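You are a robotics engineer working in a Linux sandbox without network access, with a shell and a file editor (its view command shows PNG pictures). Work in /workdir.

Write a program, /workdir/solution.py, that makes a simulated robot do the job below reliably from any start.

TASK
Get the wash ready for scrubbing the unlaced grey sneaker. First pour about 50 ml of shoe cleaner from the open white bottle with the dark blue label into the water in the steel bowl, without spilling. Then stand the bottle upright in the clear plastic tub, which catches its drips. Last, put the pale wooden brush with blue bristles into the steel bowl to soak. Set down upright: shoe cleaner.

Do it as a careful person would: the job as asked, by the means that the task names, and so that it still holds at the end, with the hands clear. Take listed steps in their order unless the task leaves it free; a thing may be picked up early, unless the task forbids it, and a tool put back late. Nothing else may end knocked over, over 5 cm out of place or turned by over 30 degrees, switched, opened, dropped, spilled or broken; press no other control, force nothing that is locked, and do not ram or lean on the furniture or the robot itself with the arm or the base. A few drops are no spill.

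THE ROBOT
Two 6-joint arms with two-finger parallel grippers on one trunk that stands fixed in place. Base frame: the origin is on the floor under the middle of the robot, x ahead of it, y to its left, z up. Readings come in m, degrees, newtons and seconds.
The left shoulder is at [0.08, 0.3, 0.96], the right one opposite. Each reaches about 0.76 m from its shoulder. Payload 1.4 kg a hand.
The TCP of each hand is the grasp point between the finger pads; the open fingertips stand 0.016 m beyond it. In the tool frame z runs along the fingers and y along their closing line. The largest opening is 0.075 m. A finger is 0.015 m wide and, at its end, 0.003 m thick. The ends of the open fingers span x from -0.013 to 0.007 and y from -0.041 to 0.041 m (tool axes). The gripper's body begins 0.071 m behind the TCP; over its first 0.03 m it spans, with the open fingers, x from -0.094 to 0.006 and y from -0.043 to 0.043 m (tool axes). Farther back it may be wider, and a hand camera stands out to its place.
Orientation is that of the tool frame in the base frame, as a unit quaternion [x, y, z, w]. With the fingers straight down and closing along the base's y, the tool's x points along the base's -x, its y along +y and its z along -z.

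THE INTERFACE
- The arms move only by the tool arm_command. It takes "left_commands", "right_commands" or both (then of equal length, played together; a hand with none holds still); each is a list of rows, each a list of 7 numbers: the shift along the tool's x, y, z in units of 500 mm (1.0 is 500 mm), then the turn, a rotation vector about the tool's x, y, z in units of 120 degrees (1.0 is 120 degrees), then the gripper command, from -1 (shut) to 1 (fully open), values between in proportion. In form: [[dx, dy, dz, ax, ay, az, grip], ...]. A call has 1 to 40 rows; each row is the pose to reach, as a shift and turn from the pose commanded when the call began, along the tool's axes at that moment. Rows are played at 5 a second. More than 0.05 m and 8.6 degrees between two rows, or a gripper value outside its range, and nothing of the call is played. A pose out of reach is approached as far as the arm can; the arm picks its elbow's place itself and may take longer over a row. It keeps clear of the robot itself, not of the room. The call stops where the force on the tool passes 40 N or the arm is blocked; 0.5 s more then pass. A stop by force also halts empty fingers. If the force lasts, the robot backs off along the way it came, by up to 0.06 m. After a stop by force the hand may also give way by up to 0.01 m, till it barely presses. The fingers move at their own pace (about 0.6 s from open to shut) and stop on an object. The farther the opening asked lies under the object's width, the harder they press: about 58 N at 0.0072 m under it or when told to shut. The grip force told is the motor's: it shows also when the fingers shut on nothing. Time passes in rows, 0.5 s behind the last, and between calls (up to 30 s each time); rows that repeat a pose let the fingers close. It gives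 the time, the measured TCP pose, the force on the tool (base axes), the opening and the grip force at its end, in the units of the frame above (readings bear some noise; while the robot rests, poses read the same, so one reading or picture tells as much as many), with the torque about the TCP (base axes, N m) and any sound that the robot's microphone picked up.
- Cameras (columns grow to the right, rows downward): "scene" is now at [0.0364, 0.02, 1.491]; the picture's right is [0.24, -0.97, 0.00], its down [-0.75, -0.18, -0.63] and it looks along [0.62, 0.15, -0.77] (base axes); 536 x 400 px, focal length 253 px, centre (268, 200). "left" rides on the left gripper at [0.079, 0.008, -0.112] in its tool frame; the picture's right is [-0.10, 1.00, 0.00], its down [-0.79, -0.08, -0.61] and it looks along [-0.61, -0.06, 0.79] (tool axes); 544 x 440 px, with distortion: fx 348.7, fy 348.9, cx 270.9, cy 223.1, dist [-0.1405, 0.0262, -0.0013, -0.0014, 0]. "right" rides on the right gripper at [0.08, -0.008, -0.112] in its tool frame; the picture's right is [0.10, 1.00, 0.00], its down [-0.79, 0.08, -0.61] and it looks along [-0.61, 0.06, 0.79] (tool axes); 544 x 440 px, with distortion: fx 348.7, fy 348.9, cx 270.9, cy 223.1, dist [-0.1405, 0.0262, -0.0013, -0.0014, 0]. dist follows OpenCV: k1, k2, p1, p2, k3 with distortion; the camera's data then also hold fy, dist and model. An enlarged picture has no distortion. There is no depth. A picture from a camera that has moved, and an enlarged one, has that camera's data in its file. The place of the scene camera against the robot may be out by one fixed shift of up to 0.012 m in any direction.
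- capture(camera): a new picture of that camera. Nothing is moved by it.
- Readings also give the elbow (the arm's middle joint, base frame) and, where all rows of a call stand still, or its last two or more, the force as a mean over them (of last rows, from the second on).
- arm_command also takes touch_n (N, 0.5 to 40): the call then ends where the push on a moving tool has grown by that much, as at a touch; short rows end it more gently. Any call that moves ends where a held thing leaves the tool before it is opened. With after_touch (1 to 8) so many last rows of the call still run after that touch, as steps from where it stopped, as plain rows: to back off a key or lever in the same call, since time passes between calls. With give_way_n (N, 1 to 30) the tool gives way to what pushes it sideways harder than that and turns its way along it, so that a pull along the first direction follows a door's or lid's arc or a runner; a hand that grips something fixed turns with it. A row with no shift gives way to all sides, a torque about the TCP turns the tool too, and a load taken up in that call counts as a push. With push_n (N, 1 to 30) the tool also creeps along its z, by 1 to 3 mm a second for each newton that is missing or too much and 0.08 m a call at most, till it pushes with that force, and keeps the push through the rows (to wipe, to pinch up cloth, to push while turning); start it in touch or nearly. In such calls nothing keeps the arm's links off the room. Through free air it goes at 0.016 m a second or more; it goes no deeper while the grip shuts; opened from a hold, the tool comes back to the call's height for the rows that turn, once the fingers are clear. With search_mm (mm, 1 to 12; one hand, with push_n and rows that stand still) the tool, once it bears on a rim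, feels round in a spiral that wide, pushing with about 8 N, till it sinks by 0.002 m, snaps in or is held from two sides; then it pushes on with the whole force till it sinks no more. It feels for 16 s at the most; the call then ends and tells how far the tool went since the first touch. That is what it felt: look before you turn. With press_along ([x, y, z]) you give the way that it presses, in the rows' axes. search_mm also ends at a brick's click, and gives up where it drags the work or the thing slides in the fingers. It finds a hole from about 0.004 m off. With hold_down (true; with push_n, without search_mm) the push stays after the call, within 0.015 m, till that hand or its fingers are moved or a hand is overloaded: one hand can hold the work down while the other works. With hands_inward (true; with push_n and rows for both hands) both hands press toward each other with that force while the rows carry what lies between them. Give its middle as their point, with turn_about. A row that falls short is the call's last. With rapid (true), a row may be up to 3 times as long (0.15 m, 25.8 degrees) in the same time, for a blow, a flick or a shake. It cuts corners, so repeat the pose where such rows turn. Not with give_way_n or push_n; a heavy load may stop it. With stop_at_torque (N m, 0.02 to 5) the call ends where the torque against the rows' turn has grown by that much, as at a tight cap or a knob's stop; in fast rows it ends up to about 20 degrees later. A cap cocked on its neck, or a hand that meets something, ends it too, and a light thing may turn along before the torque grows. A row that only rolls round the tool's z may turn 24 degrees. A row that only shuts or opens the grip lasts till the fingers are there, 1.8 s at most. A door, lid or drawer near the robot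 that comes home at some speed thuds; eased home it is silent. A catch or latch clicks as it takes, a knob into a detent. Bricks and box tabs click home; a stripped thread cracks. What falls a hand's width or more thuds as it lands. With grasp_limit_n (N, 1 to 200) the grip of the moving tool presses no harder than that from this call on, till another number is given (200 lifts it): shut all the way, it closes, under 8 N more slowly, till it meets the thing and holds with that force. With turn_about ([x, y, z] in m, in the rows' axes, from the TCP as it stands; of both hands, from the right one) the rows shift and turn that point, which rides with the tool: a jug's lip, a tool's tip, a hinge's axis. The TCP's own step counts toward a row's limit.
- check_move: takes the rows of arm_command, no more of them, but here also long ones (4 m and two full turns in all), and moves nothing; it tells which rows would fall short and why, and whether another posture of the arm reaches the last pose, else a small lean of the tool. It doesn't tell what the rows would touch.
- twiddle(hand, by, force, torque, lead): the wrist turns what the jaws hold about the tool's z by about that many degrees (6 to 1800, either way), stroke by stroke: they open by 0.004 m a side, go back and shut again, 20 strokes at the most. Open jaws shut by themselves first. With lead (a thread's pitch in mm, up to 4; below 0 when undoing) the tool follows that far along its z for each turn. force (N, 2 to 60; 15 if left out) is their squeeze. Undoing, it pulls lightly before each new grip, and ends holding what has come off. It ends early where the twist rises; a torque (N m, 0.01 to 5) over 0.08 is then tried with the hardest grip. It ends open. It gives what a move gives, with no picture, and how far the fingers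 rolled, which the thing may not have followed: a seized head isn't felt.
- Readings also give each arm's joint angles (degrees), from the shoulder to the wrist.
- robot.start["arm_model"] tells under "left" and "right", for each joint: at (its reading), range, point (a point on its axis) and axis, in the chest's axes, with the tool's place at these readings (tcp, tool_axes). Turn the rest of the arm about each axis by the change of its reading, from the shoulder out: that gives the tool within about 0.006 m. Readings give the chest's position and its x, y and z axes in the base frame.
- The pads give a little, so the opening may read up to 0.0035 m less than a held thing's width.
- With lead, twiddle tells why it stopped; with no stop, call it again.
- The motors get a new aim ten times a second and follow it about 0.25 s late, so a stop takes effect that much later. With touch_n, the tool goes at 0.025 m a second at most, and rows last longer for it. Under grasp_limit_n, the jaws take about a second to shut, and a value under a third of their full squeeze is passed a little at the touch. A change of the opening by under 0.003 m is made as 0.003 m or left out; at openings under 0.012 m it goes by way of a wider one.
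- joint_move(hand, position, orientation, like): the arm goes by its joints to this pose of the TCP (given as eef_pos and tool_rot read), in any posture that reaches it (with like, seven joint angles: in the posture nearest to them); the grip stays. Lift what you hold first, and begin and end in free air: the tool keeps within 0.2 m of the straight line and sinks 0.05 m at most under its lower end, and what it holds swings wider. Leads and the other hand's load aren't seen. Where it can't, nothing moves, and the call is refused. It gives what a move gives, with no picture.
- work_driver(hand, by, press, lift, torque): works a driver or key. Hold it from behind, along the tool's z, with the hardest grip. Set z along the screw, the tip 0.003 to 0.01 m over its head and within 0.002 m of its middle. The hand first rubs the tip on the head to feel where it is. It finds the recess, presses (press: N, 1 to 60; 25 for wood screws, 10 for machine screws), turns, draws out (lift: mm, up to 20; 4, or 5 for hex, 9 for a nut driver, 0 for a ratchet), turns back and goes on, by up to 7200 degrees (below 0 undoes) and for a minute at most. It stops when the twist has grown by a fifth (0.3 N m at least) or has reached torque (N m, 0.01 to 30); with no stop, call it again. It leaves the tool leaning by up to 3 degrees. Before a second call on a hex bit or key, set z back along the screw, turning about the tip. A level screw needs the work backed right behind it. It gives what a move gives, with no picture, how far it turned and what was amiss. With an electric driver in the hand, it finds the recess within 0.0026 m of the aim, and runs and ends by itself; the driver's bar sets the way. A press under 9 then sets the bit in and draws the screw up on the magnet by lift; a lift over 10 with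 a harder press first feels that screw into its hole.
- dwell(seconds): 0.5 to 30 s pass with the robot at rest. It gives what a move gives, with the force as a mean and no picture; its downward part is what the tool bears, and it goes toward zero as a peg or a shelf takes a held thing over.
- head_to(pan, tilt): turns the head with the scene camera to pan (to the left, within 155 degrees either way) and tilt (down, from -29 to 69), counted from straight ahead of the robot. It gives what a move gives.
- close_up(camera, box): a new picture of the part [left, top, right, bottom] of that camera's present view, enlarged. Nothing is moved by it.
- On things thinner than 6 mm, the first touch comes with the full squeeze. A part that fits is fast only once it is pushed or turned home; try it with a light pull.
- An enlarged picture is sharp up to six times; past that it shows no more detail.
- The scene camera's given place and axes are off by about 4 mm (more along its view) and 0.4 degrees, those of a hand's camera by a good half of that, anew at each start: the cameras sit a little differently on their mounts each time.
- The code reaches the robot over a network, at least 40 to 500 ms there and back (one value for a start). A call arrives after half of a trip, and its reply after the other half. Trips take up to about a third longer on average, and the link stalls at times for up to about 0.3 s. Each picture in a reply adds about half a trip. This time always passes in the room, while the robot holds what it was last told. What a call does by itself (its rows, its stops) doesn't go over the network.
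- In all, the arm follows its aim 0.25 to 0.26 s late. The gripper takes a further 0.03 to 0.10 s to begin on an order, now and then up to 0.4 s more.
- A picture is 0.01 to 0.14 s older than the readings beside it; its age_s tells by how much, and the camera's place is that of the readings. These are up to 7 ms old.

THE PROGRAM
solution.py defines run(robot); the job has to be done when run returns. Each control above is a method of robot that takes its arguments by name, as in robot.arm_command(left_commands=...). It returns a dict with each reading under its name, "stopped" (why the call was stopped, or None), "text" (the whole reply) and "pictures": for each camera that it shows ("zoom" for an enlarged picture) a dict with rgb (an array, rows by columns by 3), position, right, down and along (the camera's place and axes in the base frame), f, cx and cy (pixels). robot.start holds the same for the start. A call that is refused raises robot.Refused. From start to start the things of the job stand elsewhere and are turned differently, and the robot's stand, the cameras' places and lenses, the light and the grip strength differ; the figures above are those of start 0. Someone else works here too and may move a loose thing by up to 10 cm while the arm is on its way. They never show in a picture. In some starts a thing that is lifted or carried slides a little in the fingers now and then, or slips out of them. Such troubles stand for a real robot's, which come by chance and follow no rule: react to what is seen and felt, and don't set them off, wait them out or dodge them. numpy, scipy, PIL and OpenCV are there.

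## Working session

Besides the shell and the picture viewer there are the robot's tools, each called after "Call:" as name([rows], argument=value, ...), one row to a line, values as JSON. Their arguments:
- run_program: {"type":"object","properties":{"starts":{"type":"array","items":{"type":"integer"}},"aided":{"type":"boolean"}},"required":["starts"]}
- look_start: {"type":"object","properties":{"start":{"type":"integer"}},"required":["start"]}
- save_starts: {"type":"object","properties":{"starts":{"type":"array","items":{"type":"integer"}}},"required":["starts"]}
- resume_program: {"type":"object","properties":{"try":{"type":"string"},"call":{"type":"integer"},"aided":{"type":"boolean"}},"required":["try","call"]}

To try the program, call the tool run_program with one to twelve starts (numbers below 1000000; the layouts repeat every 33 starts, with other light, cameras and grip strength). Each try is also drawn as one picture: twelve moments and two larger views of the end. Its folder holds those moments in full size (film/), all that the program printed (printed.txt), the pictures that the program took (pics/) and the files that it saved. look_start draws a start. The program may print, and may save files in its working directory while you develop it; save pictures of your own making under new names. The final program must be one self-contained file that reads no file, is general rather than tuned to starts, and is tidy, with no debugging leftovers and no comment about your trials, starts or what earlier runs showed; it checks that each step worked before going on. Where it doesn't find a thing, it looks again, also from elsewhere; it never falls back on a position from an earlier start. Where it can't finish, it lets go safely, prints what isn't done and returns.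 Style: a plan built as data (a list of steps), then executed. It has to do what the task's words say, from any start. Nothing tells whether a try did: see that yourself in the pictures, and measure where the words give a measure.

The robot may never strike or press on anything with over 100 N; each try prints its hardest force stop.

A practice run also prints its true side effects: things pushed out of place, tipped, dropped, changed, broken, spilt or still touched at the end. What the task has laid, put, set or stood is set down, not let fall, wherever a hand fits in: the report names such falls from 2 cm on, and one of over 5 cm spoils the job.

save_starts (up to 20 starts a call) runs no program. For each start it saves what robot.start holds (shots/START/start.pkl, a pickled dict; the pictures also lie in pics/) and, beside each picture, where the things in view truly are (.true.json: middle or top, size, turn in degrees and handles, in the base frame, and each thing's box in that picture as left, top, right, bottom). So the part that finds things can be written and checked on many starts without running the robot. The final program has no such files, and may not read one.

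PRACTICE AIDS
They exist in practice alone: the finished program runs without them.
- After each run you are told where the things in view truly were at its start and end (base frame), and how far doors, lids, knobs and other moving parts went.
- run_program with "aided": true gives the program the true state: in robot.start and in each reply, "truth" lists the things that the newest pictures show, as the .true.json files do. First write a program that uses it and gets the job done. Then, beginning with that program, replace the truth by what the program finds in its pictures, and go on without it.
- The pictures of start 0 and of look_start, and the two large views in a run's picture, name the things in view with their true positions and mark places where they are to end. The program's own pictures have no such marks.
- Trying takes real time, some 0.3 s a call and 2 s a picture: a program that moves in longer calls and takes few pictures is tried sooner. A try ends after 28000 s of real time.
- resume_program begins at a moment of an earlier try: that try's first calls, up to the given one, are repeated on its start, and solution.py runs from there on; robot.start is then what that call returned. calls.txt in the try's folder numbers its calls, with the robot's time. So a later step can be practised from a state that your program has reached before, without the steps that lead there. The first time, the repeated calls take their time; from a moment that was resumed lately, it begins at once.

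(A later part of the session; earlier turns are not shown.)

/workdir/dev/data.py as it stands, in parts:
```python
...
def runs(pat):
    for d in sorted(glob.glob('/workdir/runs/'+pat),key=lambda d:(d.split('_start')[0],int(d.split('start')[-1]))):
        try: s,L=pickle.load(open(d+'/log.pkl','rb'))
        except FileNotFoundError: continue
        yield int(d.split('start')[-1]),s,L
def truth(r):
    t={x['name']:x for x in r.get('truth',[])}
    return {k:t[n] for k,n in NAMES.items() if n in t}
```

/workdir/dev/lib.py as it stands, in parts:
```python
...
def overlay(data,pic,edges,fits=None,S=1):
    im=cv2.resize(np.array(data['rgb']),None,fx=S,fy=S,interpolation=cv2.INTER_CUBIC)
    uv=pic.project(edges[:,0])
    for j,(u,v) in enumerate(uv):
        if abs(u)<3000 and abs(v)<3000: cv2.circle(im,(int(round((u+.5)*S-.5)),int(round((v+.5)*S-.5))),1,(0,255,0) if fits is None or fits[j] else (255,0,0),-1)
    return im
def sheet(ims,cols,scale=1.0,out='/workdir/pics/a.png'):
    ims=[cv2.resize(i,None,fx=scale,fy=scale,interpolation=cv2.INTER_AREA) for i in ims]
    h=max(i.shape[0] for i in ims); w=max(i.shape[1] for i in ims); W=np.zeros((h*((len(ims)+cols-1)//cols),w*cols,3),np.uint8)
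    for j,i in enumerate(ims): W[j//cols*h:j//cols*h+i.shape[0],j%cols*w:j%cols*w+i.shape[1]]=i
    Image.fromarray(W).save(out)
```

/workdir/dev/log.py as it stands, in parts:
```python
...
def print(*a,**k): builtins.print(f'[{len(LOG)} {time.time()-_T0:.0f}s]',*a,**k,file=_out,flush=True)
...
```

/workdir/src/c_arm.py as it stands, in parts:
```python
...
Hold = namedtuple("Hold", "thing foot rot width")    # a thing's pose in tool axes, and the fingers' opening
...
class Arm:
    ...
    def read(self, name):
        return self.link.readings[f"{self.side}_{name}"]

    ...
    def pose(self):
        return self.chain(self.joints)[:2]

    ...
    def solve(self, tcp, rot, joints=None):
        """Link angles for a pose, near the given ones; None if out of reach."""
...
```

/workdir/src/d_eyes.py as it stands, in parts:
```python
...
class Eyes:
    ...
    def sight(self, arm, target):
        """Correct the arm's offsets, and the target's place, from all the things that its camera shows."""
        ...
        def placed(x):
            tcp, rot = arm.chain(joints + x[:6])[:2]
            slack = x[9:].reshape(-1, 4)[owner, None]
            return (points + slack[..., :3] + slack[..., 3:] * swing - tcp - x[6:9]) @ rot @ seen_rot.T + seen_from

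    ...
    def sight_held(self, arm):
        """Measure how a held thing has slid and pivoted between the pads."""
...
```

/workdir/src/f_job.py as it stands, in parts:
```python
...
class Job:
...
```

```bash
cd /workdir && cat src/f_job.py dev/nopour.py dev/log.py dev/lib.py dev/data.py
```

```text
# ---------------------------------------------------------------- the job

Step = namedtuple("Step", "goal action arguments back")    # back: how many steps to go back after trouble
MOST_TROUBLES = 12
MILLILITRES_PER_DEGREE, DOSE_GROWTH = 12.0, 0.42           # of the bottle near level; log of a dose per degree


class Job:
    def __init__(self, robot):
        self.link = Link(robot)
        self.left, self.right = self.arms = Arm(self.link, "left"), Arm(self.link, "right")
        self.bottle, self.bowl, self.tub, self.brush = self.things = Bottle(), Bowl(), Tub(), Brush()
        self.eyes = Eyes(self.link, self.arms, self.things)
        self.shifting = False
        self.water_before, self.poured = None, 0.0

    def plan(self):
        return [
            Step("find the things", self.look_round, (), 0),
            Step("measure the right arm against them", self.measure, (self.right,), 0),
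            Step("measure the left arm against them", self.measure, (self.left,), 0),
            Step("bring the bottle within reach", self.shift,
                 (self.bottle, self.pouring_grasp, self.neck_grasp, self.right, 0.68), 0),
            Step("take the bottle", self.take, (self.bottle, self.pouring_grasp), 1),
            Step("pour 50 ml of cleaner into the bowl", self.pour, (50.0,), 2),
            Step("stand the bottle in the tub", self.stand_in_tub, (), 3),
            Step("bring the brush within reach", self.shift,
                 (self.brush, self.soaking_grasp, self.any_brush_grasp, self.left, 0.48), 0),
            Step("take the brush", self.take, (self.brush, self.soaking_grasp), 1),
            Step("put the brush into the bowl", self.soak, (), 2),
        ]

    # helpers

    def others(self, *apart_from):
        return [thing for thing in self.eyes.standing if thing not in apart_from]

    def carrier(self, thing):
        return next((arm for arm in self.arms if arm.hold and arm.hold.thing is thing), None)

    def pouring_grasp(self, bottle):
        return body_grasp(self.right, bottle, self.others(self.bottle))

    def neck_grasp(self, bottle):
        return neck_grasp(self.arms, bottle, self.others(self.bottle))

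    def soaking_grasp(self, brush):
        return brush_grasp(self.arms, brush, self.others(self.brush), self.bowl)

    def any_brush_grasp(self, brush):
        return brush_grasp(self.arms, brush, self.others(self.brush))

    def expect_unmoved(self):
        for thing in self.eyes.survey(self.others()):
            raise Trouble(f"the {thing.name} has been moved")

    def expect_held(self, arm):
        if not arm.gripping:
            raise Trouble(f"the {arm.hold.thing.name} has slipped from the fingers")

    def park(self, arm):
        """Take an empty hand out from among the things and out of the scene camera's view of them."""
        side = np.sign(arm.base[1])
        goal = arm.solve(arm.base + 0.275 * heading(23.0 * side) + 0.97 * UP, tool_axes(23.0 * side, 88.0))
        if np.abs(goal - arm.joints).max() > 0.1:
            if arm.among_things:
                arm.among_things = False
                arm.move(*way_out(arm, arm.pose), speed=0.08)
            arm.travel(goal, self.others())
        if arm.grip < 1.0:
            arm.set_opening(WIDEST)

    def overlook(self, arm, towards):
        """Hold an empty hand where its camera shows the table in a direction."""
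        reach = min(apart(towards, arm.base) - 0.16, 0.56)
        bearing = arm.bearing(towards)
        arm.travel(arm.solve(arm.base + reach * heading(bearing) + (TABLE + 0.22) * UP, tool_axes(bearing, 55.0)), self.others())

    def carry(self, arm, goal):
        poses = carrying_poses(arm, goal, self.others())
        if poses is None:
            raise Trouble(f"there is no way for the {arm.hold.thing.name}")
        arm.move(*poses[1:])
        self.expect_held(arm)

    def set_down(self, arm, pose):
        """Lower a held thing until the hand stops sinking, let go, and back away."""
        thing, (tcp, rot) = arm.hold.thing, pose
        arm.settle(*raised(arm, pose, max(0.012, arm.pose[0][2] - tcp[2]), 0.0), within=0.003)
        for depth in (0.01, 0.02, 0.03):
            arm.move(raised(arm, pose, -depth, 0.0), speed=0.05, free=False)
            if arm.pose[0][2] > tcp[2] - depth + 0.005:
                break
        foot, rot = arm.held_pose(arm.joints)
        thing.foot, thing.yaw = at_height(foot, TABLE), azimuth(rot[:, 0])
        arm.among_things = True
        arm.release()
        self.park(arm)

    # steps

    def look_round(self):
        """Find every thing that is in no hand; what is missing is looked for again from elsewhere."""
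        def missing():
            return [thing for thing in self.things if thing.foot is None and not self.carrier(thing)]

        for arm in self.arms:
            if not arm.hold:
                self.park(arm)
        if self.eyes.view is None:
            self.eyes.face(3.0)
            self.eyes.calibrate(self.bowl)
        self.eyes.survey([thing for thing in self.things if not self.carrier(thing)])
        for arm, aside in product(self.arms, (0.0, -0.2, 0.2)):
            if missing() and not arm.hold:
                self.overlook(arm, WORK_AREA + [0.1, aside, 0.0])
                picture = self.eyes.through_hand(arm)
                self.park(arm)
                for thing in missing():
                    self.eyes.locate(thing, picture)
        for thing in missing():
            raise Trouble(f"the {thing.name} is not to be seen")

    def measure(self, arm):
        self.overlook(arm, self.bottle.foot)
        self.eyes.sight(arm, self.bottle)
        self.park(arm)

    def shift(self, thing, working_grasp, first_grasp, worker, reach):
        """If no grasp fit for the work reaches a thing, first move it to a free place nearer the working arm."""
        if not self.carrier(thing):
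            self.shifting = working_grasp(thing) is None
        if not self.shifting:
            return
        self.take(thing, first_grasp)
        arm, moved = self.carrier(thing), type(thing)()
        places = free_places(self.eyes.bare, thing, self.others())
        for place in sorted(places, key=lambda place: apart(place, thing.foot) + 3.0 * max(0.0, apart(place, worker.base) - reach))[:80]:
            pose = set_down_pose(arm, arm.hold, place, self.others())
            if pose:
                moved.foot, moved.yaw = place, azimuth(pose[1] @ arm.hold.rot[:, 0])
                if working_grasp(moved):
                    break
        else:
            raise Trouble(f"there is no free place for the {thing.name}")
        self.carry(arm, raised(arm, pose, 0.025))
        self.set_down(arm, pose)
        self.shifting = False
        self.look_round()

    def take(self, thing, choose_grasp):
        if self.carrier(thing):
            return
        grasp = choose_grasp(thing)
        if grasp is None:
            raise Trouble(f"no grasp reaches the {thing.name}")
        arm = grasp.arm

        def pose():
            return raised(arm, grasp_pose(grasp, thing), 0.0, 0.0)

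        arm.travel(arm.solve(*way_out(arm, pose())[1]), self.others())
        self.expect_unmoved()
        arm.among_things = True
        arm.move(way_out(arm, pose())[0])
        self.eyes.sight(arm, thing)
        arm.settle(*way_out(arm, pose())[0], within=0.004)
        arm.move(pose(), speed=0.06)
        arm.settle(*pose(), within=0.004)
        arm.set_opening(0.0)
        if abs(arm.read("width") - grasp.width) > 0.008:
            raise Trouble(f"the fingers have missed the {thing.name}")
        arm.hold, arm.among_things = hold_at(arm.pose, thing, arm.read("width")), False
        arm.expect_load(thing.weight, 0.3 * thing.weight)
        arm.move(raised(arm, arm.pose, 0.025), speed=0.06)
        self.expect_held(arm)

    def pour(self, amount):
        if self.poured > amount - 4.0:
            return
        arm = self.right
        for stage in range(2):
            self.eyes.sight_held(arm)
            poses = pouring_poses(arm, arm.hold, self.bowl, self.others())
            if poses is None:
                raise Trouble("no pouring pose reaches the bowl")
            if stage == 0:
                self.carry(arm, poses[0])
                self.expect_unmoved()
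        arm.move(*poses[1:])
        arm.settle(*poses[-1], within=0.006)
        leaning = arm.command
        try:
            self.dose(arm, leaning, amount)
        finally:
            if arm.gripping and not arm.adrift:
                arm.send(np.linspace(arm.command, leaning, 10)[1:])
                arm.move(poses[1], poses[0])

    def calm_water(self, last):
        """Millilitres in the bowl; ripples mislead, so a changed reading has to come twice."""
        for _ in range(6):
            level = self.eyes.water(self.bowl)
            if level is not None and last is not None and abs(level - last) < 2.0:
                return level
            last = level
            self.link.call("dwell", seconds=0.8)
        raise Trouble("the water's level cannot be read")

    def dose(self, arm, leaning, amount):
        """Pour in short dips of the wrist, each as much deeper as the rise of the water calls for."""
        if self.water_before is None:
            self.water_before = self.calm_water(None)
        top, earlier = FIRST_ROLL + 10.0, self.poured
        while self.poured < amount - 3.0:
            if top > LAST_ROLL:
                raise Trouble("no more cleaner comes out")
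            dip = top - FIRST_ROLL + np.array([-8, -7, -5, -3, -1, 0, 0, 0, 0, -2, -5] + [-8] * 9)
            arm.send(leaning - np.radians(dip)[:, None] * ROLL)
            self.expect_held(arm)
            dose = self.calm_water(self.water_before + self.poured) - self.water_before - self.poured
            self.poured += dose
            print("dip", round(top, 1), round(self.poured, 1))
            wanted = np.clip(amount - self.poured, 1.0, 12.0)
            if self.poured - earlier < 2.5:
                top += 5.0 * wanted / 12.0
            else:
                top += dose / MILLILITRES_PER_DEGREE + np.clip(np.log(wanted / max(dose, 1.0)) / DOSE_GROWTH, -3.0, 2.5)

    def stand_in_tub(self):
        arm = self.right
        for stage in range(2):
            self.eyes.sight_held(arm)
            pose = set_down_pose(arm, arm.hold, at_height(self.tub.foot, TABLE + 0.002), self.others(self.tub))
            if pose is None:
                raise Trouble("the hand cannot reach the tub")
            if stage == 0:
                self.carry(arm, raised(arm, pose, 0.065, 0.0))
                self.expect_unmoved()
        self.set_down(arm, pose)
        self.look_round()
        if box_distance(self.bottle.foot - self.tub.foot, self.tub.yaw, self.tub.length, self.tub.width) > -0.035:
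            raise Trouble("the bottle does not stand in the tub")

    def soak(self):
        arm = self.carrier(self.brush)
        for stage in range(2):
            self.eyes.sight_held(arm)
            pose = soaking_pose(arm, arm.hold, self.bowl, self.others())
            if pose is None:
                raise Trouble("the hand cannot reach into the bowl")
            if stage == 0:
                self.carry(arm, raised(arm, pose, 0.1, 0.0))
                self.expect_unmoved()
        arm.settle(*raised(arm, pose, 0.08, 0.0), within=0.005)
        arm.move(pose, speed=0.06, free=False)
        self.expect_held(arm)
        self.brush.foot = None
        arm.release(0.06)
        arm.move(raised(arm, arm.pose, 0.1), speed=0.06)
        self.park(arm)

    # trouble

    def recover(self):
        """Free the hands of what they no longer hold, and look afresh."""
        for arm in self.arms:
            if arm.hold and not arm.gripping:
                arm.hold.thing.foot, arm.hold, arm.among_things = None, None, True
                arm.expect_load(0.0)
            if arm.adrift:
                arm.resume()
            if not arm.hold and arm.grip < 1.0:
                arm.set_opening(WIDEST)
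        self.look_round()

    def let_go(self):
        """Stand whatever is still held on a free place, and take the hands away."""
        for arm in self.arms:
            if arm.gripping:
                places = sorted(free_places(self.eyes.bare, arm.hold.thing, self.others()), key=lambda place: apart(place, arm.pose[0]))
                pose = next(filter(None, (set_down_pose(arm, arm.hold, place, self.others()) for place in places)), None)
                if pose:
                    self.carry(arm, raised(arm, pose, 0.025))
                    self.set_down(arm, pose)
            else:
                self.park(arm)


def run(robot):
    job = Job(robot)
    plan, index, troubles, shaken = job.plan(), 0, 0, False
    while index < len(plan) and troubles < MOST_TROUBLES:
        step = plan[index]
        try:
            if shaken:
                job.recover()
                index, shaken = index - step.back, False
                continue
            step.action(*step.arguments)
            index += 1
        except Trouble as trouble:
            print(f"Trouble while trying to {step.goal}: {trouble}.")
            troubles, shaken = troubles + 1, True
    if index == len(plan):
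        print(f"Done: about {job.poured:.0f} ml poured, the bottle is in the tub, the brush is in the bowl.")
        return
    try:
        job.let_go()
    except Trouble as trouble:
        print(f"Trouble while letting go: {trouble}.")
    print("Not done: " + "; ".join(step.goal for step in plan[index:]) + ".")
def _dry(self,arm,leaning,amount):
    print('water',self.calm_water(None)); arm.send(leaning-np.radians([2,4,6,8,8,8])[:,None]*ROLL); self.poured=50.0
Job.dose=_dry

import pickle, builtins, time
np.set_printoptions(precision=4,suppress=True,linewidth=200)
LOG=[]; _T0=time.time()
_call=Link.call; _out=open('notes.txt','w')
def print(*a,**k): builtins.print(f'[{len(LOG)} {time.time()-_T0:.0f}s]',*a,**k,file=_out,flush=True)
_JOB=[]; TRUTH={}
NAMES={'shoe cleaner bottle':'bottle','steel bowl':'bowl','plastic tub':'tub','wooden block brush':'brush'}
def _state():
    if not _JOB: return None
    j=_JOB[0]
    return dict(things={k:(None if getattr(j,k).foot is None else getattr(j,k).foot.copy(),getattr(j,k).yaw) for k in NAMES.values()},raised=j.eyes.raised,
        arms={a.side:dict(offsets=a.offsets.copy(),doubt=a.offset_doubt.copy(),lag=a.lag.copy(),command=a.command.copy(),pose=a.pose,hold=a.hold and (NAMES.get(a.hold.thing.name,'brush'),a.hold.foot,a.hold.rot,a.hold.width)) for a in j.arms})
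def _logged(self,control,**k):
    st=_state()
    r=_call(self,control,**k)
    for t in r.get('truth',[]):
        n=NAMES.get(t['name'])
        if n:
            held=_JOB and _JOB[0].carrier(getattr(_JOB[0],n))
            if n in TRUTH and not held and np.linalg.norm(np.subtract(t['centre'],TRUTH[n]['centre']))>0.0025: print('TRUTH moved',n,TRUTH[n]['centre'],t['centre'],t.get('yaw'),t.get('tilt'))
            TRUTH[n]=t
    LOG.append((len(LOG)+1,control,{a:b for a,b in k.items() if 'commands' not in a},{a:b for a,b in r.items() if a!='text'},{a:b for a,b in self.readings.items() if a not in('pictures','text','truth')},st))
    if r['stopped']: print('STOP',r['stopped'])
    return r
Link.call=_logged
_init=Job.__init__
def _jinit(self,robot): _init(self,robot); _JOB.append(self)
Job.__init__=_jinit
def _trace(cls,name,after):
    f=getattr(cls,name)
    def g(self,*a,**k):
        try: r=f(self,*a,**k)
        except Trouble as t: print(name,'raised',t); raise
        after(self,r,*a,**k); return r
    setattr(cls,name,g)
def _held(arm):
    h=arm.hold; n=NAMES.get(h.thing.name,'brush'); f,r=arm.held_pose(arm.joints); c=f+r[:,2]*h.thing.height/2
    s=f'{n} foot {(h.foot*1e3).round(1)} pitch {np.degrees(np.arctan2(-h.rot[2,2],-h.rot[0,2])):.1f} w {arm.read("width")} load {arm.lag[0]:.2f} tilt {np.degrees(np.arccos(min(1,r[2,2]))):.1f}'
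    if n in TRUTH: s+=f' true tilt {TRUTH[n].get("tilt")} est-true {((c-TRUTH[n]["centre"]-_world())*1e3).round(0)}'
    return s
def _world():
    j=_JOB[0]; return at_height(j.bowl.foot,0)-at_height(TRUTH['bowl']['centre'],0) if 'bowl' in TRUTH and j.bowl.foot is not None else 0
_trace(Eyes,'sight',lambda s,r,arm,t: print('sight',arm.side,t.name,'offs',np.degrees(arm.offsets[:6]).round(1),(arm.offsets[6:]*1e3).round(0),'tcp-foot',((arm.pose[0]-t.foot)*1e3).round(0)))
_trace(Eyes,'sight_held',lambda s,r,arm: print('held',_held(arm)))
_trace(Eyes,'survey',lambda s,r,t: r and print('survey changed',[(x.name,x.foot) for x in r]))
_trace(Arm,'move',lambda s,r,*p,**k: print(' move',s.side,'err',((s.pose[0]-p[-1][0])*1e3).round(0),'rot',np.degrees(turn_between(p[-1][1],s.pose[1])).round(1),_held(s) if s.hold else ''))
_trace(Arm,'set_opening',lambda s,r,o: print(' grip',s.side,o,s.read('width'),s.read('gripper_force')))
for _n in('measure','shift','take','pour','stand_in_tub','soak'): _trace(Job,_n,lambda s,r,*a,_n=_n: print('== done',_n))
_run=run
def run(robot):
    try: _run(robot)
    finally: pickle.dump((robot.start,LOG),open('log.pkl','wb'))
import sys; sys.path.insert(0,'/workdir/dev')
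from data import *
import glob as _g
exec(''.join(open(f).read() for f in sorted(_g.glob('/workdir/src/[a-y]_*.py'))))
from PIL import Image
def overlay(data,pic,edges,fits=None,S=1):
    im=cv2.resize(np.array(data['rgb']),None,fx=S,fy=S,interpolation=cv2.INTER_CUBIC)
    uv=pic.project(edges[:,0])
    for j,(u,v) in enumerate(uv):
        if abs(u)<3000 and abs(v)<3000: cv2.circle(im,(int(round((u+.5)*S-.5)),int(round((v+.5)*S-.5))),1,(0,255,0) if fits is None or fits[j] else (255,0,0),-1)
    return im
def sheet(ims,cols,scale=1.0,out='/workdir/pics/a.png'):
    ims=[cv2.resize(i,None,fx=scale,fy=scale,interpolation=cv2.INTER_AREA) for i in ims]
    h=max(i.shape[0] for i in ims); w=max(i.shape[1] for i in ims); W=np.zeros((h*((len(ims)+cols-1)//cols),w*cols,3),np.uint8)
    for j,i in enumerate(ims): W[j//cols*h:j//cols*h+i.shape[0],j%cols*w:j%cols*w+i.shape[1]]=i
    Image.fromarray(W).save(out)
import pickle,glob,numpy as np
np.set_printoptions(precision=3,suppress=True,linewidth=200)
NAMES=dict(bottle='shoe cleaner bottle',bowl='steel bowl',tub='plastic tub',brush='wooden block brush',shoe='unlaced sneaker')
def runs(pat):
    for d in sorted(glob.glob('/workdir/runs/'+pat),key=lambda d:(d.split('_start')[0],int(d.split('start')[-1]))):
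        try: s,L=pickle.load(open(d+'/log.pkl','rb'))
        except FileNotFoundError: continue
        yield int(d.split('start')[-1]),s,L
def truth(r):
    t={x['name']:x for x in r.get('truth',[])}
    return {k:t[n] for k,n in NAMES.items() if n in t}
```

Call:
run_program(starts=[2,3,20], aided=true)

```text
start 2: the program ran to its end; ended at 135 s after 73 calls; force stops 0; side effects: none; picture: runs/012_start2/film.png
truly, at the start (base frame, m): shoe cleaner bottle middle [0.665, 0.08, 0.844], turned 119.0 degrees; steel bowl middle [0.515, 0.2, 0.793], turned -120.0 degrees; plastic tub middle [0.658, -0.215, 0.77], turned 67.0 degrees; wooden block brush middle [0.461, -0.027, 0.772], turned 81.0 degrees; shoelace middle [0.501, 0.479, 0.752]; unlaced sneaker middle [0.684, 0.35, 0.814], turned 157.0 degrees
truly, at the end (base frame, m): shoe cleaner bottle middle [0.664, -0.216, 0.848], turned 93.0 degrees; steel bowl middle [0.515, 0.2, 0.793], turned -120.0 degrees; plastic tub middle [0.658, -0.215, 0.77], turned 67.0 degrees; wooden block brush middle [0.522, 0.203, 0.798], turned 166.0 degrees; shoelace middle [0.501, 0.479, 0.752]; unlaced sneaker middle [0.684, 0.35, 0.814], turned 157.0 degrees

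start 3: the program ran to its end; ended at 154 s after 73 calls; force stops 0; side effects: none; picture: runs/012_start3/film.png
truly, at the start (base frame, m): shoe cleaner bottle middle [0.699, -0.02, 0.844], turned 107.0 degrees; steel bowl middle [0.48, 0.169, 0.793], turned -146.0 degrees; plastic tub middle [0.619, -0.264, 0.77], turned -8.0 degrees; wooden block brush middle [0.363, -0.023, 0.772], turned -155.0 degrees; shoelace middle [0.465, 0.443, 0.752]; unlaced sneaker middle [0.648, 0.314, 0.814], turned 157.0 degrees
truly, at the end (base frame, m): shoe cleaner bottle middle [0.633, -0.258, 0.848], turned 84.0 degrees; steel bowl middle [0.48, 0.169, 0.793], turned -146.0 degrees; plastic tub middle [0.621, -0.263, 0.77], turned -8.0 degrees; wooden block brush middle [0.48, 0.172, 0.798], turned 164.0 degrees; shoelace middle [0.465, 0.443, 0.752]; unlaced sneaker middle [0.648, 0.314, 0.814], turned 157.0 degrees

start 20: the program ran to its end; ended at 330 s after 144 calls; force stops 0; side effects: none; picture: runs/012_start20/film.png
truly, at the start (base frame, m): shoe cleaner bottle middle [0.675, -0.013, 0.844], turned 22.0 degrees; steel bowl middle [0.498, 0.117, 0.793], turned -145.0 degrees; plastic tub middle [0.708, -0.241, 0.77], turned -131.0 degrees; wooden block brush middle [0.544, -0.1, 0.772], turned 2.0 degrees; shoelace middle [0.501, 0.408, 0.752]; unlaced sneaker middle [0.684, 0.279, 0.814], turned 157.0 degrees
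truly, at the end (base frame, m): shoe cleaner bottle middle [0.675, -0.013, 0.844], turned 22.0 degrees; steel bowl middle [0.498, 0.117, 0.793], turned -145.0 degrees; plastic tub middle [0.708, -0.241, 0.77], turned -131.0 degrees; wooden block brush middle [0.544, -0.1, 0.772], turned 2.0 degrees; shoelace middle [0.501, 0.408, 0.752]
```

```bash
cd /workdir && for s in 2 3 20; do echo "#### $s"; cat runs/012_start$s/notes.txt; done
```

```text
#### 2
[11 15s] survey changed [('shoe cleaner bottle', array([0.6712, 0.0726, 0.75  ])), ('steel bowl', array([0.5228, 0.1934, 0.75  ])), ('plastic tub', array([ 0.6628, -0.2215,  0.75  ])), ('brush', array([ 0.4671, -0.0333,  0.75  ]))]
[13 22s] sight right shoe cleaner bottle offs [-0.1  0.1 -0.3 -1.2  0.9 -0.5] [ 1.  1. -1.] tcp-foot [-128.  -84.  222.]
[14 27s] == done measure
[16 33s] sight left shoe cleaner bottle offs [ 0.6  0.3 -0.4 -0.8  1.8 -1. ] [ 4. -9. -0.] tcp-foot [-138.   47.  221.]
[17 38s] == done measure
[17 38s] == done shift
[23 50s]  move right err [-2.  1. -1.] rot [0.1 0.2 0.1] 
[24 51s] sight right shoe cleaner bottle offs [-0.1  0.   0.  -1.6  1.1 -0.4] [-2.  0. -0.] tcp-foot [-61. -34. 135.]
[25 53s]  move right err [-0.  0.  3.] rot [-0.1 -0.3 -0. ] 
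[26 57s]  move right err [ 0.  0. -1.] rot [-0.3 -0.1 -0.1] 
[27 59s]  grip right 0.0 0.0614 50.6
[28 62s]  move right err [-0. -0. -3.] rot [-0.1  0.   0. ] bottle foot [98.8  0.  39.5] pitch 22.1 w 0.0614 load 2.35 tilt 0.7 true tilt 0 est-true [-2.  0. -3.]
[28 62s] == done take
[29 63s] held bottle foot [96.2 -0.6 40.8] pitch 22.6 w 0.0614 load 2.35 tilt 0.2 true tilt 0 est-true [-0. -0. -1.]
[30 71s]  move right err [ 1. -1. -5.] rot [-0.3  0.2  0.1] bottle foot [96.2 -0.6 40.8] pitch 22.6 w 0.0614 load 2.27 tilt 0.3 true tilt 1 est-true [-0. -0. -0.]
[35 76s] held bottle foot [96.2 -0.6 40.8] pitch 22.6 w 0.0614 load 2.27 tilt 0.3 true tilt 1 est-true [-0. -0. -0.]
[36 86s]  move right err [-0. -1.  3.] rot [ 0.2  0.3 -0.1] bottle foot [96.2 -0.6 40.8] pitch 22.6 w 0.0614 load 2.47 tilt 48.5 true tilt 49 est-true [ 0.  0. -2.]
[39 90s] water 459.984471905455
[42 106s]  move right err [-0.  0. -2.] rot [-0.3 -0.1  0.3] bottle foot [96.2 -0.6 40.8] pitch 22.6 w 0.0614 load 2.51 tilt 0.3 true tilt 1 est-true [ 1. -2. -1.]
[42 106s] == done pour
[43 107s] held bottle foot [94.8  0.2 42.6] pitch 22.8 w 0.0614 load 2.51 tilt 0.1 true tilt 1 est-true [ 2. -1. -1.]
[44 117s]  move right err [ 1. -0.  3.] rot [-0.  -0.4  0.2] bottle foot [94.8  0.2 42.6] pitch 22.8 w 0.0612 load 2.53 tilt 0.4 true tilt 1 est-true [-1.  1. -4.]
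[46 119s] held bottle foot [96.   1.5 41.6] pitch 22.5 w 0.0612 load 2.53 tilt 0.1 true tilt 1 est-true [-3.  2. -5.]
[47 125s]  move right err [3. 1. 7.] rot [ 0.2 -1.2 -0.1] bottle foot [96.   1.5 41.6] pitch 22.5 w 0.0612 load 2.53 tilt 1.2 true tilt 2 est-true [-3.  5. -6.]
[48 131s] TRUTH moved bottle [0.661, -0.218, 0.849] [0.664, -0.216, 0.848] 93.0 0
[49 131s]  grip right 0.075 0.075 0.1
[50 135s]  move right err [-0.  0. -1.] rot [-0.2  0.3  0. ] 
[52 144s] == done stand_in_tub
[52 145s] == done shift
[58 160s]  move left err [-0.  0. -2.] rot [ 0.   0.  -0.2] 
[59 162s] sight left brush offs [ 1.   0.5 -0.6 -0.7  1.9 -0.9] [ 3. -6.  0.] tcp-foot [ -1.  12. 103.]
[60 165s]  move left err [-1. -0. -1.] rot [ 0.   0.  -0.2] 
[61 168s]  grip left 0.0 0.0403 50.9
[62 171s]  move left err [ 0. -0.  2.] rot [-0. -0.  0.] brush foot [ 7.6 -0.  35.5] pitch 79.9 w 0.0403 load 0.42 tilt 0.1 true tilt 0 est-true [-3.  1. -0.]
[62 171s] == done take
[63 172s] held brush foot [ 5.4  1.3 36.6] pitch 79.7 w 0.0403 load 0.42 tilt 0.3 true tilt 0 est-true [-2. -1. -1.]
[64 187s]  move left err [-1. -1. -3.] rot [-0.2  0.3 -0.3] brush foot [ 5.4  1.3 36.6] pitch 79.7 w 0.0403 load 0.44 tilt 0.4 true tilt 1 est-true [-2. -1.  0.]
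[66 189s] held brush foot [-0.1  0.1 35.5] pitch 88.9 w 0.0403 load 0.44 tilt 9.0 true tilt 1 est-true [-1. -3.  2.]
[67 192s]  move left err [ 1. -1. -2.] rot [-0.   0.  -0.1] brush foot [-0.1  0.1 35.5] pitch 88.9 w 0.0403 load 0.43 tilt 10.0 true tilt 2 est-true [-0. -1.  2.]
[68 201s]  move left err [3. 0. 5.] rot [-0.2 -0.8 -0.1] brush foot [-0.1  0.1 35.5] pitch 88.9 w 0.0405 load 0.43 tilt 10.8 true tilt 4 est-true [-0. -1.  6.]
[69 210s] TRUTH moved brush [0.521, 0.201, 0.789] [0.522, 0.203, 0.798] 165.0 67
[70 210s]  grip left 0.06 0.0605 0.1
[71 217s]  move left err [ 0. -0.  2.] rot [-0.1 -0.3  0. ] 
[73 224s]  grip left 0.075 0.075 0.0
[73 224s] == done soak
[73 224s] Done: about 50 ml poured, the bottle is in the tub, the brush is in the bowl.
#### 3
[11 18s] survey changed [('shoe cleaner bottle', array([ 0.7003, -0.0138,  0.75  ])), ('steel bowl', array([0.485, 0.175, 0.75 ])), ('plastic tub', array([ 0.623 , -0.2586,  0.75  ])), ('brush', array([ 0.3676, -0.0178,  0.75  ]))]
[13 25s] sight right shoe cleaner bottle offs [ 0.1  1.1  0.3  0.8  1.2 -0.2] [4. 5. 1.] tcp-foot [-146.  -65.  205.]
[14 30s] == done measure
[16 37s] sight left shoe cleaner bottle offs [ 0.5 -0.6 -0.6 -1.9  2.4 -3.4] [-3. -3. -2.] tcp-foot [-135.   68.  231.]
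[17 42s] == done measure
[17 42s] == done shift
[23 56s]  move right err [2. 1. 7.] rot [ 0.6 -0.8 -0.1] 
[24 57s] sight right shoe cleaner bottle offs [0.4 1.  0.  1.5 1.4 0. ] [8. 6. 0.] tcp-foot [-53. -20. 141.]
[25 60s]  move right err [-2.  1. -6.] rot [0.2 0.7 0.1] 
[26 62s]  move right err [2. 2. 1.] rot [ 0.3 -0.3  0.1] 
[27 65s]  move right err [-0. -1.  4.] rot [ 0.1 -0.  -0.1] 
[28 68s]  grip right 0.0 0.0605 55.0
[29 73s]  move right err [2. 1. 3.] rot [ 0.3 -0.8 -0.1] bottle foot [104.2   0.   41.7] pitch 21.7 w 0.0605 load 2.04 tilt 0.2 true tilt 1 est-true [-5.  1. -1.]
[29 73s] == done take
[30 75s] held bottle foot [106.1  -3.4  39. ] pitch 20.8 w 0.0605 load 2.04 tilt 0.7 true tilt 1 est-true [-5. -2. -1.]
[31 84s]  move right err [-0. -1. -5.] rot [-0.8  0.4 -0.2] bottle foot [106.1  -3.4  39. ] pitch 20.8 w 0.0605 load 2.18 tilt 0.9 true tilt 0 est-true [-3. -1. -1.]
[36 91s] held bottle foot [104.7  -4.   40.7] pitch 21.3 w 0.0605 load 2.18 tilt 0.4 true tilt 1 est-true [-2. -1. -0.]
[37 102s]  move right err [-0. -1. -1.] rot [-0.3  0.6 -0. ] bottle foot [104.7  -4.   40.7] pitch 21.3 w 0.0605 load 2.37 tilt 48.5 true tilt 48 est-true [-8.  0.  1.]
[40 107s] water 452.5240257174566
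[43 123s]  move right err [1. 2. 4.] rot [ 0.3 -0.9  0.2] bottle foot [104.7  -4.   40.7] pitch 21.3 w 0.06 load 2.38 tilt 0.9 true tilt 2 est-true [ 1. -3. -1.]
[43 123s] == done pour
[44 124s] held bottle foot [104.8  -3.3  40.5] pitch 21.7 w 0.06 load 2.38 tilt 1.2 true tilt 2 est-true [-0. -3. -1.]
[45 135s]  move right err [1. 0. 0.] rot [-0.1 -0.1  0.1] bottle foot [104.8  -3.3  40.5] pitch 21.7 w 0.06 load 2.40 tilt 0.1 true tilt 1 est-true [-4. -6. -1.]
[47 138s] held bottle foot [107.2  -2.7  37.5] pitch 20.5 w 0.06 load 2.40 tilt 1.1 true tilt 1 est-true [-6. -5. -2.]
[48 145s]  move right err [ 4. -0. 11.] rot [-0.  -1.6 -0.2] bottle foot [107.2  -2.7  37.5] pitch 20.5 w 0.06 load 2.40 tilt 1.6 true tilt 3 est-true [-8. -5. -2.]
[49 151s] TRUTH moved bottle [0.63, -0.26, 0.849] [0.633, -0.258, 0.848] 84.0 0
[50 151s]  grip right 0.075 0.075 0.0
[51 156s]  move right err [-1.  0. -1.] rot [-0.   0.1  0. ] 
[54 166s] survey changed [('shoe cleaner bottle', array([ 0.6391, -0.2531,  0.75  ]))]
[54 166s] == done stand_in_tub
[54 167s] == done shift
[57 178s]  move left err [-1. -1.  1.] rot [ 0.1  0.1 -0.1] 
[58 179s] sight left brush offs [ 1.  -0.4 -0.4 -2.7  2.8 -2.8] [-7.  1. -2.] tcp-foot [-38. -15.  96.]
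[59 182s]  move left err [ 1. -1.  1.] rot [-0.1 -0.3  0.2] 
[60 185s]  move left err [-1.  2. -1.] rot [0.3 0.1 0.1] 
[61 189s]  grip left 0.0 0.0403 54.4
[62 192s]  move left err [-0.  0. -2.] rot [ 0.1  0.1 -0.1] brush foot [18.8 -0.  30.9] pitch 60.1 w 0.0403 load 0.53 tilt 0.3 true tilt 0 est-true [ 1. -2. -1.]
[62 192s] == done take
[63 194s] held brush foot [16.9 -0.8 30.8] pitch 60.2 w 0.0403 load 0.53 tilt 0.3 true tilt 0 est-true [ 3. -2. -0.]
[64 204s]  move left err [-1.  2. -0.] rot [0.1 0.2 0.2] brush foot [16.9 -0.8 30.8] pitch 60.2 w 0.0403 load 0.56 tilt 0.2 true tilt 0 est-true [ 2. -1. -1.]
[66 207s] held brush foot [17.4 -0.9 30.7] pitch 60.2 w 0.0403 load 0.56 tilt 0.1 true tilt 0 est-true [ 2. -1. -2.]
[67 211s]  move left err [ 1. -0.  0.] rot [-0.1  0.   0. ] brush foot [17.4 -0.9 30.7] pitch 60.2 w 0.0403 load 0.55 tilt 0.2 true tilt 0 est-true [ 3. -2. -2.]
[68 218s]  move left err [ 2. -0.  2.] rot [-0.  -0.8 -0. ] brush foot [17.4 -0.9 30.7] pitch 60.2 w 0.0405 load 0.55 tilt 0.8 true tilt 0 est-true [ 2. -2. -3.]
[69 229s] TRUTH moved brush [0.48, 0.171, 0.789] [0.48, 0.172, 0.798] 164.0 67
[70 229s]  grip left 0.06 0.0605 0.1
[71 235s]  move left err [0. 0. 0.] rot [ 0.1 -0.1  0.1] 
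[73 243s]  grip left 0.075 0.075 0.1
[73 243s] == done soak
[73 243s] Done: about 50 ml poured, the bottle is in the tub, the brush is in the bowl.
#### 20
[11 20s] survey changed [('shoe cleaner bottle', array([ 0.6858, -0.0173,  0.75  ])), ('steel bowl', array([0.5113, 0.1138, 0.75  ])), ('plastic tub', array([ 0.7185, -0.245 ,  0.75  ])), ('brush', array([ 0.5567, -0.1044,  0.75  ]))]
[13 28s] sight right shoe cleaner bottle offs [-0.5  2.1  0.6  1.2  0.9 -3.8] [10. -3.  0.] tcp-foot [-136.  -79.  197.]
[14 33s] == done measure
[16 41s] sight left shoe cleaner bottle offs [ 0.1  0.9  0.   0.9  1.1 -1.4] [13. -7.  2.] tcp-foot [-131.   71.  207.]
[17 46s] == done measure
[17 46s] == done shift
[23 61s]  move right err [-0.  1.  1.] rot [ 0.2  0.1 -0.1] 
[24 63s] sight raised the shoe cleaner bottle is not where it was
[24 63s] take raised the shoe cleaner bottle is not where it was
[24 63s] Trouble while trying to take the bottle: the shoe cleaner bottle is not where it was.
[25 67s]  move right err [ 1. -0. -1.] rot [-0.1 -0.2  0.4] 
[27 75s] == done shift
[34 93s]  move right err [-0.  1.  2.] rot [ 0.3 -0.2 -0.2] 
[35 94s] sight raised the shoe cleaner bottle is not where it was
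[35 94s] take raised the shoe cleaner bottle is not where it was
[35 94s] Trouble while trying to take the bottle: the shoe cleaner bottle is not where it was.
[36 99s]  move right err [ 1.  0. -1.] rot [-0.2  0.1  0.3] 
[38 108s] == done shift
[44 123s]  move right err [-0.  1.  2.] rot [ 0.2 -0.3  0.1] 
[45 125s] sight raised the shoe cleaner bottle is not where it was
[45 125s] take raised the shoe cleaner bottle is not where it was
[45 125s] Trouble while trying to take the bottle: the shoe cleaner bottle is not where it was.
[46 130s]  move right err [-0.  0. -3.] rot [-0.3  0.3 -0. ] 
[48 137s] == done shift
[55 158s]  move right err [-0.  1.  1.] rot [ 0.3 -0.1 -0.1] 
[56 159s] sight raised the shoe cleaner bottle is not where it was
[56 159s] take raised the shoe cleaner bottle is not where it was
[56 159s] Trouble while trying to take the bottle: the shoe cleaner bottle is not where it was.
[57 164s]  move right err [ 1.  2. -1.] rot [-0.  -0.1  0.4] 
[59 172s] == done shift
[65 186s]  move right err [ 0.  1. -0.] rot [ 0.2 -0.2 -0.1] 
[66 187s] sight raised the shoe cleaner bottle is not where it was
[66 187s] take raised the shoe cleaner bottle is not where it was
[66 187s] Trouble while trying to take the bottle: the shoe cleaner bottle is not where it was.
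[67 192s]  move right err [ 0.  0. -1.] rot [-0.3  0.   0.3] 
[69 201s] == done shift
[75 218s]  move right err [-0.  0.  1.] rot [-0.1  0.   0.1] 
[76 219s] sight raised the shoe cleaner bottle is not where it was
[76 219s] take raised the shoe cleaner bottle is not where it was
[76 219s] Trouble while trying to take the bottle: the shoe cleaner bottle is not where it was.
[77 224s]  move right err [-0.  1. -2.] rot [-0.2 -0.   0.2] 
[79 232s] == done shift
[86 249s]  move right err [0. 1. 1.] rot [0.4 0.1 0.1] 
[87 251s] sight raised the shoe cleaner bottle is not where it was
[87 251s] take raised the shoe cleaner bottle is not where it was
[87 251s] Trouble while trying to take the bottle: the shoe cleaner bottle is not where it was.
[88 256s]  move right err [-0. -1. -1.] rot [-0.3 -0.   0.2] 
[90 265s] == done shift
[97 281s]  move right err [-1.  2.  0.] rot [ 0.1  0.  -0.1] 
[98 282s] sight raised the shoe cleaner bottle is not where it was
[98 282s] take raised the shoe cleaner bottle is not where it was
[98 282s] Trouble while trying to take the bottle: the shoe cleaner bottle is not where it was.
[99 289s]  move right err [ 0. -0. -2.] rot [-0.3  0.   0. ] 
[101 296s] == done shift
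[109 314s]  move right err [1. 0. 1.] rot [ 0.3 -0.   0.2] 
[110 315s] sight raised the shoe cleaner bottle is not where it was
[110 315s] take raised the shoe cleaner bottle is not where it was
[110 315s] Trouble while trying to take the bottle: the shoe cleaner bottle is not where it was.
[111 319s]  move right err [ 0. -1. -2.] rot [-0.1  0.2  0.2] 
[113 327s] == done shift
[120 343s]  move right err [ 0.  1. -0.] rot [ 0.3  0.  -0.2] 
[121 345s] sight raised the shoe cleaner bottle is not where it was
[121 345s] take raised the shoe cleaner bottle is not where it was
[121 345s] Trouble while trying to take the bottle: the shoe cleaner bottle is not where it was.
[122 349s]  move right err [-0.  1. -1.] rot [-0.3 -0.2  0.1] 
[124 357s] == done shift
[131 375s]  move right err [0. 1. 2.] rot [ 0.3 -0.2  0.2] 
[132 376s] sight raised the shoe cleaner bottle is not where it was
[132 376s] take raised the shoe cleaner bottle is not where it was
[132 376s] Trouble while trying to take the bottle: the shoe cleaner bottle is not where it was.
[133 381s]  move right err [ 0. -0. -2.] rot [-0.4  0.3 -0.2] 
[135 387s] == done shift
[141 402s]  move right err [2. 1. 3.] rot [ 0.3 -0.7  0.2] 
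[142 403s] sight raised the shoe cleaner bottle is not where it was
[142 403s] take raised the shoe cleaner bottle is not where it was
[142 403s] Trouble while trying to take the bottle: the shoe cleaner bottle is not where it was.
[143 408s]  move right err [ 1. -0. -3.] rot [-0.4  0.3  0.2] 
[144 414s] Not done: take the bottle; pour 50 ml of cleaner into the bowl; stand the bottle in the tub; bring the brush within reach; take the brush; put the brush into the bowl.
```

View /workdir/runs/012_start2/film.png

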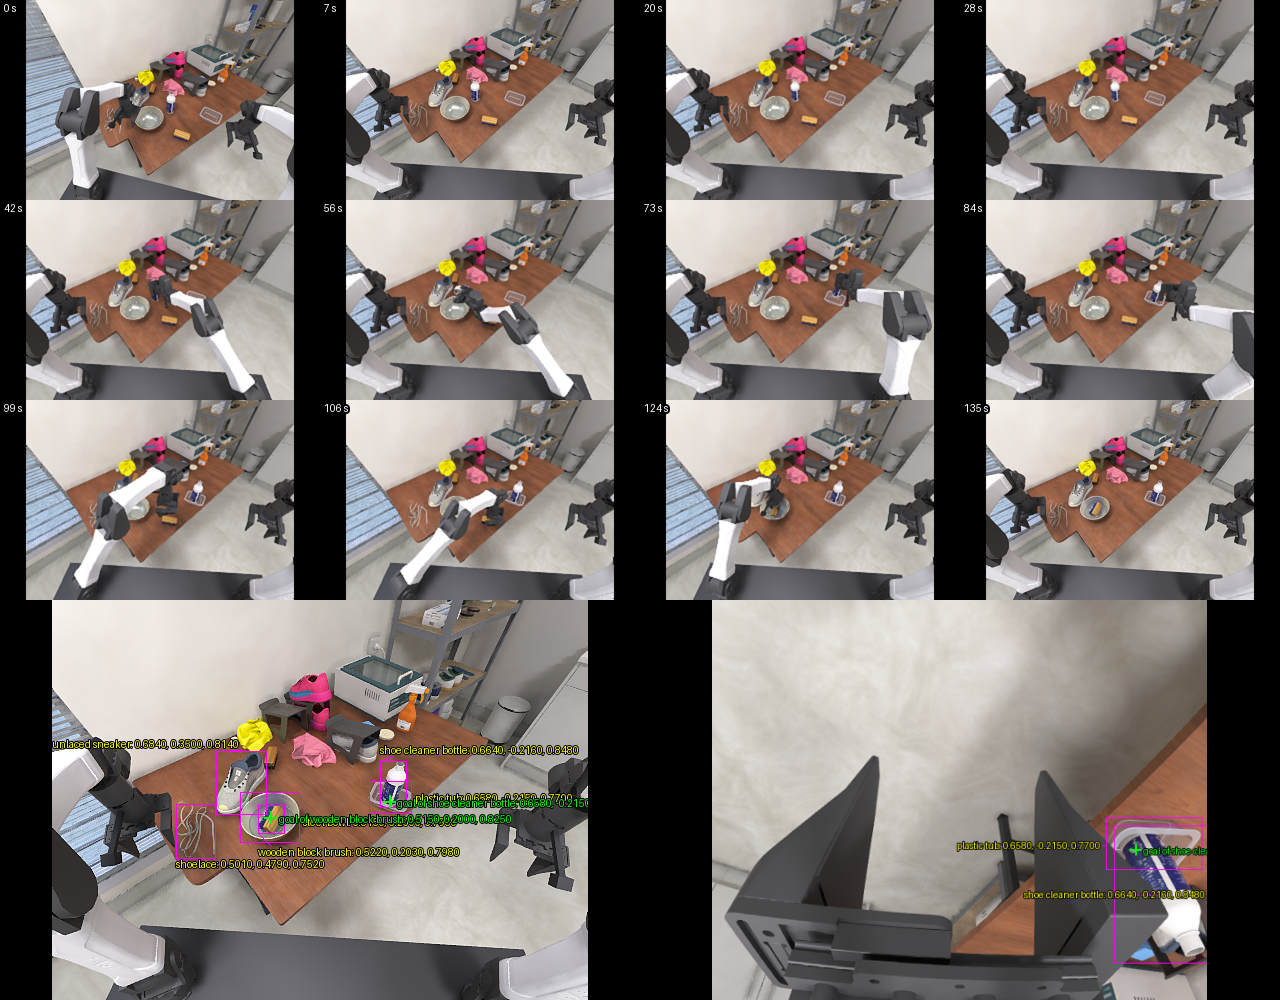

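```bash
cd /workdir && cat > dev/replay.py <<'EOF'
"""Rebuild a Job as it was before call n of a logged run, serving the logged reply."""
from lib import *
class Fake:
    class Refused(Exception): pass
    def __init__(s,start): s.start=start
def job_at(start,L,n):
    e=L[n-1]; st=e[5]
    job=Job(Fake(start)); job.link.readings=L[n-2][4] if n>1 else start
    for k,(f,y) in st['things'].items(): t=getattr(job,k); t.foot=f; t.yaw=y
    job.eyes.raised=st['raised']
    for a in job.arms:
        s=st['arms'][a.side]; a.offsets=s['offsets'].copy(); a.offset_doubt=s['doubt'].copy(); a.lag=s['lag'].copy(); a.command=s['command']
        if s['hold']: a.hold=Hold(getattr(job,s['hold'][0]),*s['hold'][1:])
    def call(control,**k):
        assert control==e[1],(control,e[1]); job.link.readings=e[4]; return e[3]
    job.link.call=call
    return job,e
SPY=[]
_fit=fit_edges
def fit_edges(picture,placed,mixes,doubt,*a,**k):
    r=_fit(picture,placed,mixes,doubt,*a,**k); SPY.append((picture,placed(0*r[0]),placed(r[0]),r,doubt)); return r
import lib; lib.fit_edges=fit_edges
EOF
cat > dev/r1.py <<'EOF'
from replay import *
import sys
ims=[]
for spec in sys.argv[1:]:
    pat,n,what=spec.split(':')
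    _,s,L=next(runs(pat)); job,e=job_at(s,L,int(n)); cam=e[2]['camera']; arm=getattr(job,cam)
    try:
        if what=='held': job.eyes.sight_held(arm)
        else: job.eyes.sight(arm,getattr(job,what))
    except Trouble as t: print(t)
    pic,e0,e1,(x,known,seen,fits),doubt=SPY[-1]
    print(spec,'seen',seen.sum(),'fits',fits.sum(),'chi',x@np.linalg.solve(doubt,x),x[:9]*1e3)
    d=e[3]['pictures'][cam]; ims+= [overlay(d,pic,e0),overlay(d,pic,e1,fits)]
sheet(ims,2 if len(ims)<6 else 4,1 if len(ims)<6 else .7)
EOF
cd dev && python3 r1.py 012_start20:24:bottle 012_start2:66:held
```

```text
the shoe cleaner bottle is not where it was
012_start20:24:bottle seen 94 fits 24 chi 0.2360422133973582 [-1.009  0.54  -1.511  4.645 -0.793 -1.464  1.024  0.804 -0.151]
012_start2:66:held seen 39 fits 25 chi 3.141338541646105 [   0.476   -1.25    -1.444   -2.332 -161.324   -4.358]
```

View /workdir/pics/a.png

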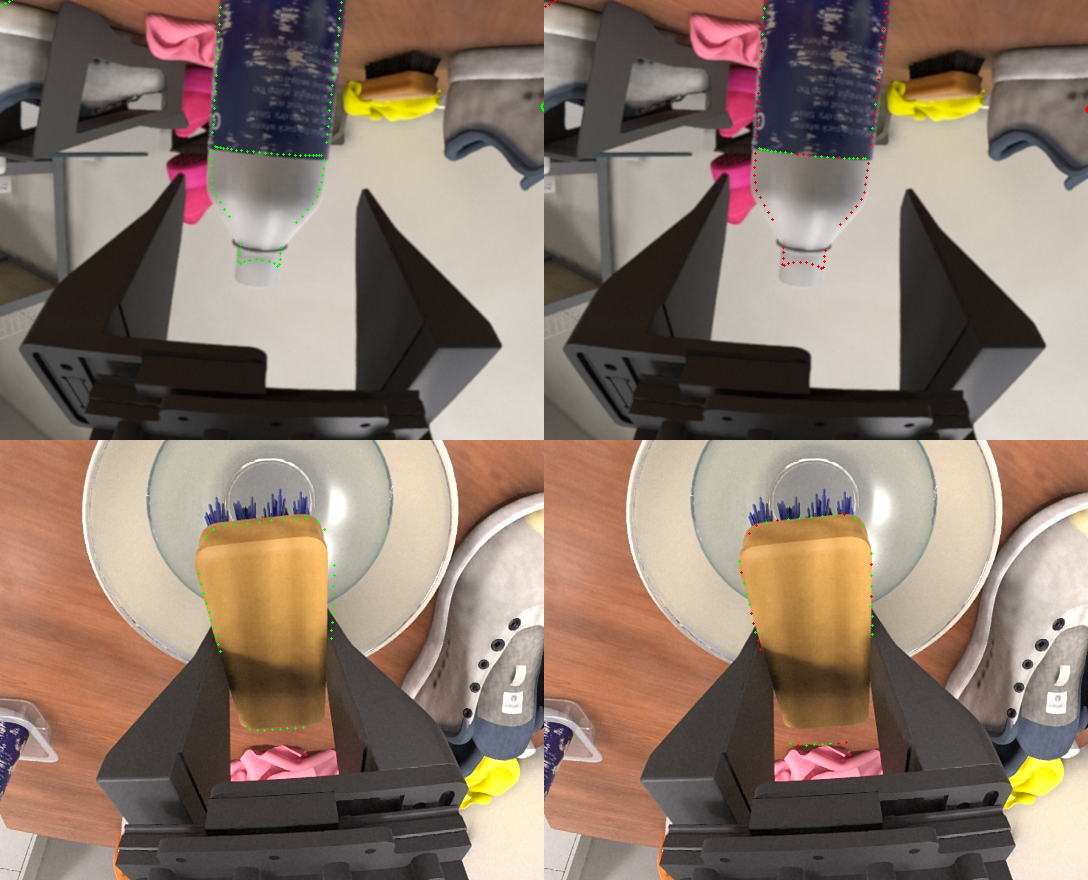

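```bash
cd /workdir/dev && python3 r1.py 012_start20:13:bottle 012_start3:24:bottle; python3 - <<'EOF'
from replay import *
_,s,L=next(runs('012_start20'))
for n in (13,24):
    job,e=job_at(s,L,n); a=job.right
    print(n,np.degrees(a.motors),a.read('eef_pos'),a.pose[0],np.degrees(np.sqrt(np.diag(a.offset_doubt))[:6]),np.sqrt(np.diag(a.offset_doubt))[6:]*1e3)
    print({k:v['centre'] for k,v in truth(e[3]).items()}); d=e[3]['pictures']['right']; print({k:v for k,v in d.items() if k!='rgb'})
EOF
```

```text
012_start20:13:bottle seen 269 fits 150 chi 10.069319092268247 [ -8.096  37.307   9.768  20.209  15.268 -65.848  10.479  -3.35    0.429]
012_start3:24:bottle seen 89 fits 47 chi 2.1418658508145083 [ 4.047 -2.042 -4.825 12.519  3.921  5.     4.131  1.581 -0.256]
13 [24.1 35.7 64.1 44.7 89.7  0. ] [0.5428, -0.0826, 0.9705] [ 0.543 -0.083  0.971] [1.  1.5 1.  1.3 1.6 2.2] [8. 8. 4.]
{'bottle': [0.675, -0.013, 0.844], 'bowl': [0.498, 0.117, 0.793], 'tub': [0.708, -0.241, 0.77], 'brush': [0.544, -0.1, 0.772], 'shoe': [0.684, 0.279, 0.814]}
{'position': array([ 0.429, -0.143,  1.016]), 'right': array([-0.481,  0.875, -0.051]), 'down': array([0.23 , 0.183, 0.956]), 'along': array([ 0.846,  0.448, -0.289]), 'f': 348.7, 'cx': 270.9, 'cy': 223.1, 'fy': 348.9, 'dist': array([-0.141,  0.026, -0.001, -0.001,  0.   ]), 'model': 'radial', 'age_s': 0.048}
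24 [ 29.8  41.   92.5 -24.6 103.2   9.8] [0.616, -0.0172, 0.9165] [ 0.624 -0.034  0.886] [0.67  0.715 0.88  0.94  0.609 0.719] [4.994 5.65  3.76 ]
{'bottle': [0.675, -0.013, 0.844], 'bowl': [0.498, 0.117, 0.793], 'tub': [0.708, -0.241, 0.77], 'brush': [0.544, -0.1, 0.772], 'shoe': [0.684, 0.279, 0.814]}
{'position': array([ 0.49 , -0.053,  0.876]), 'right': array([-0.275,  0.961, -0.004]), 'down': array([-0.321, -0.088,  0.943]), 'along': array([0.906, 0.261, 0.333]), 'f': 348.7, 'cx': 270.9, 'cy': 223.1, 'fy': 348.9, 'dist': array([-0.141,  0.026, -0.001, -0.001,  0.   ]), 'model': 'radial', 'age_s': 0.024}
```

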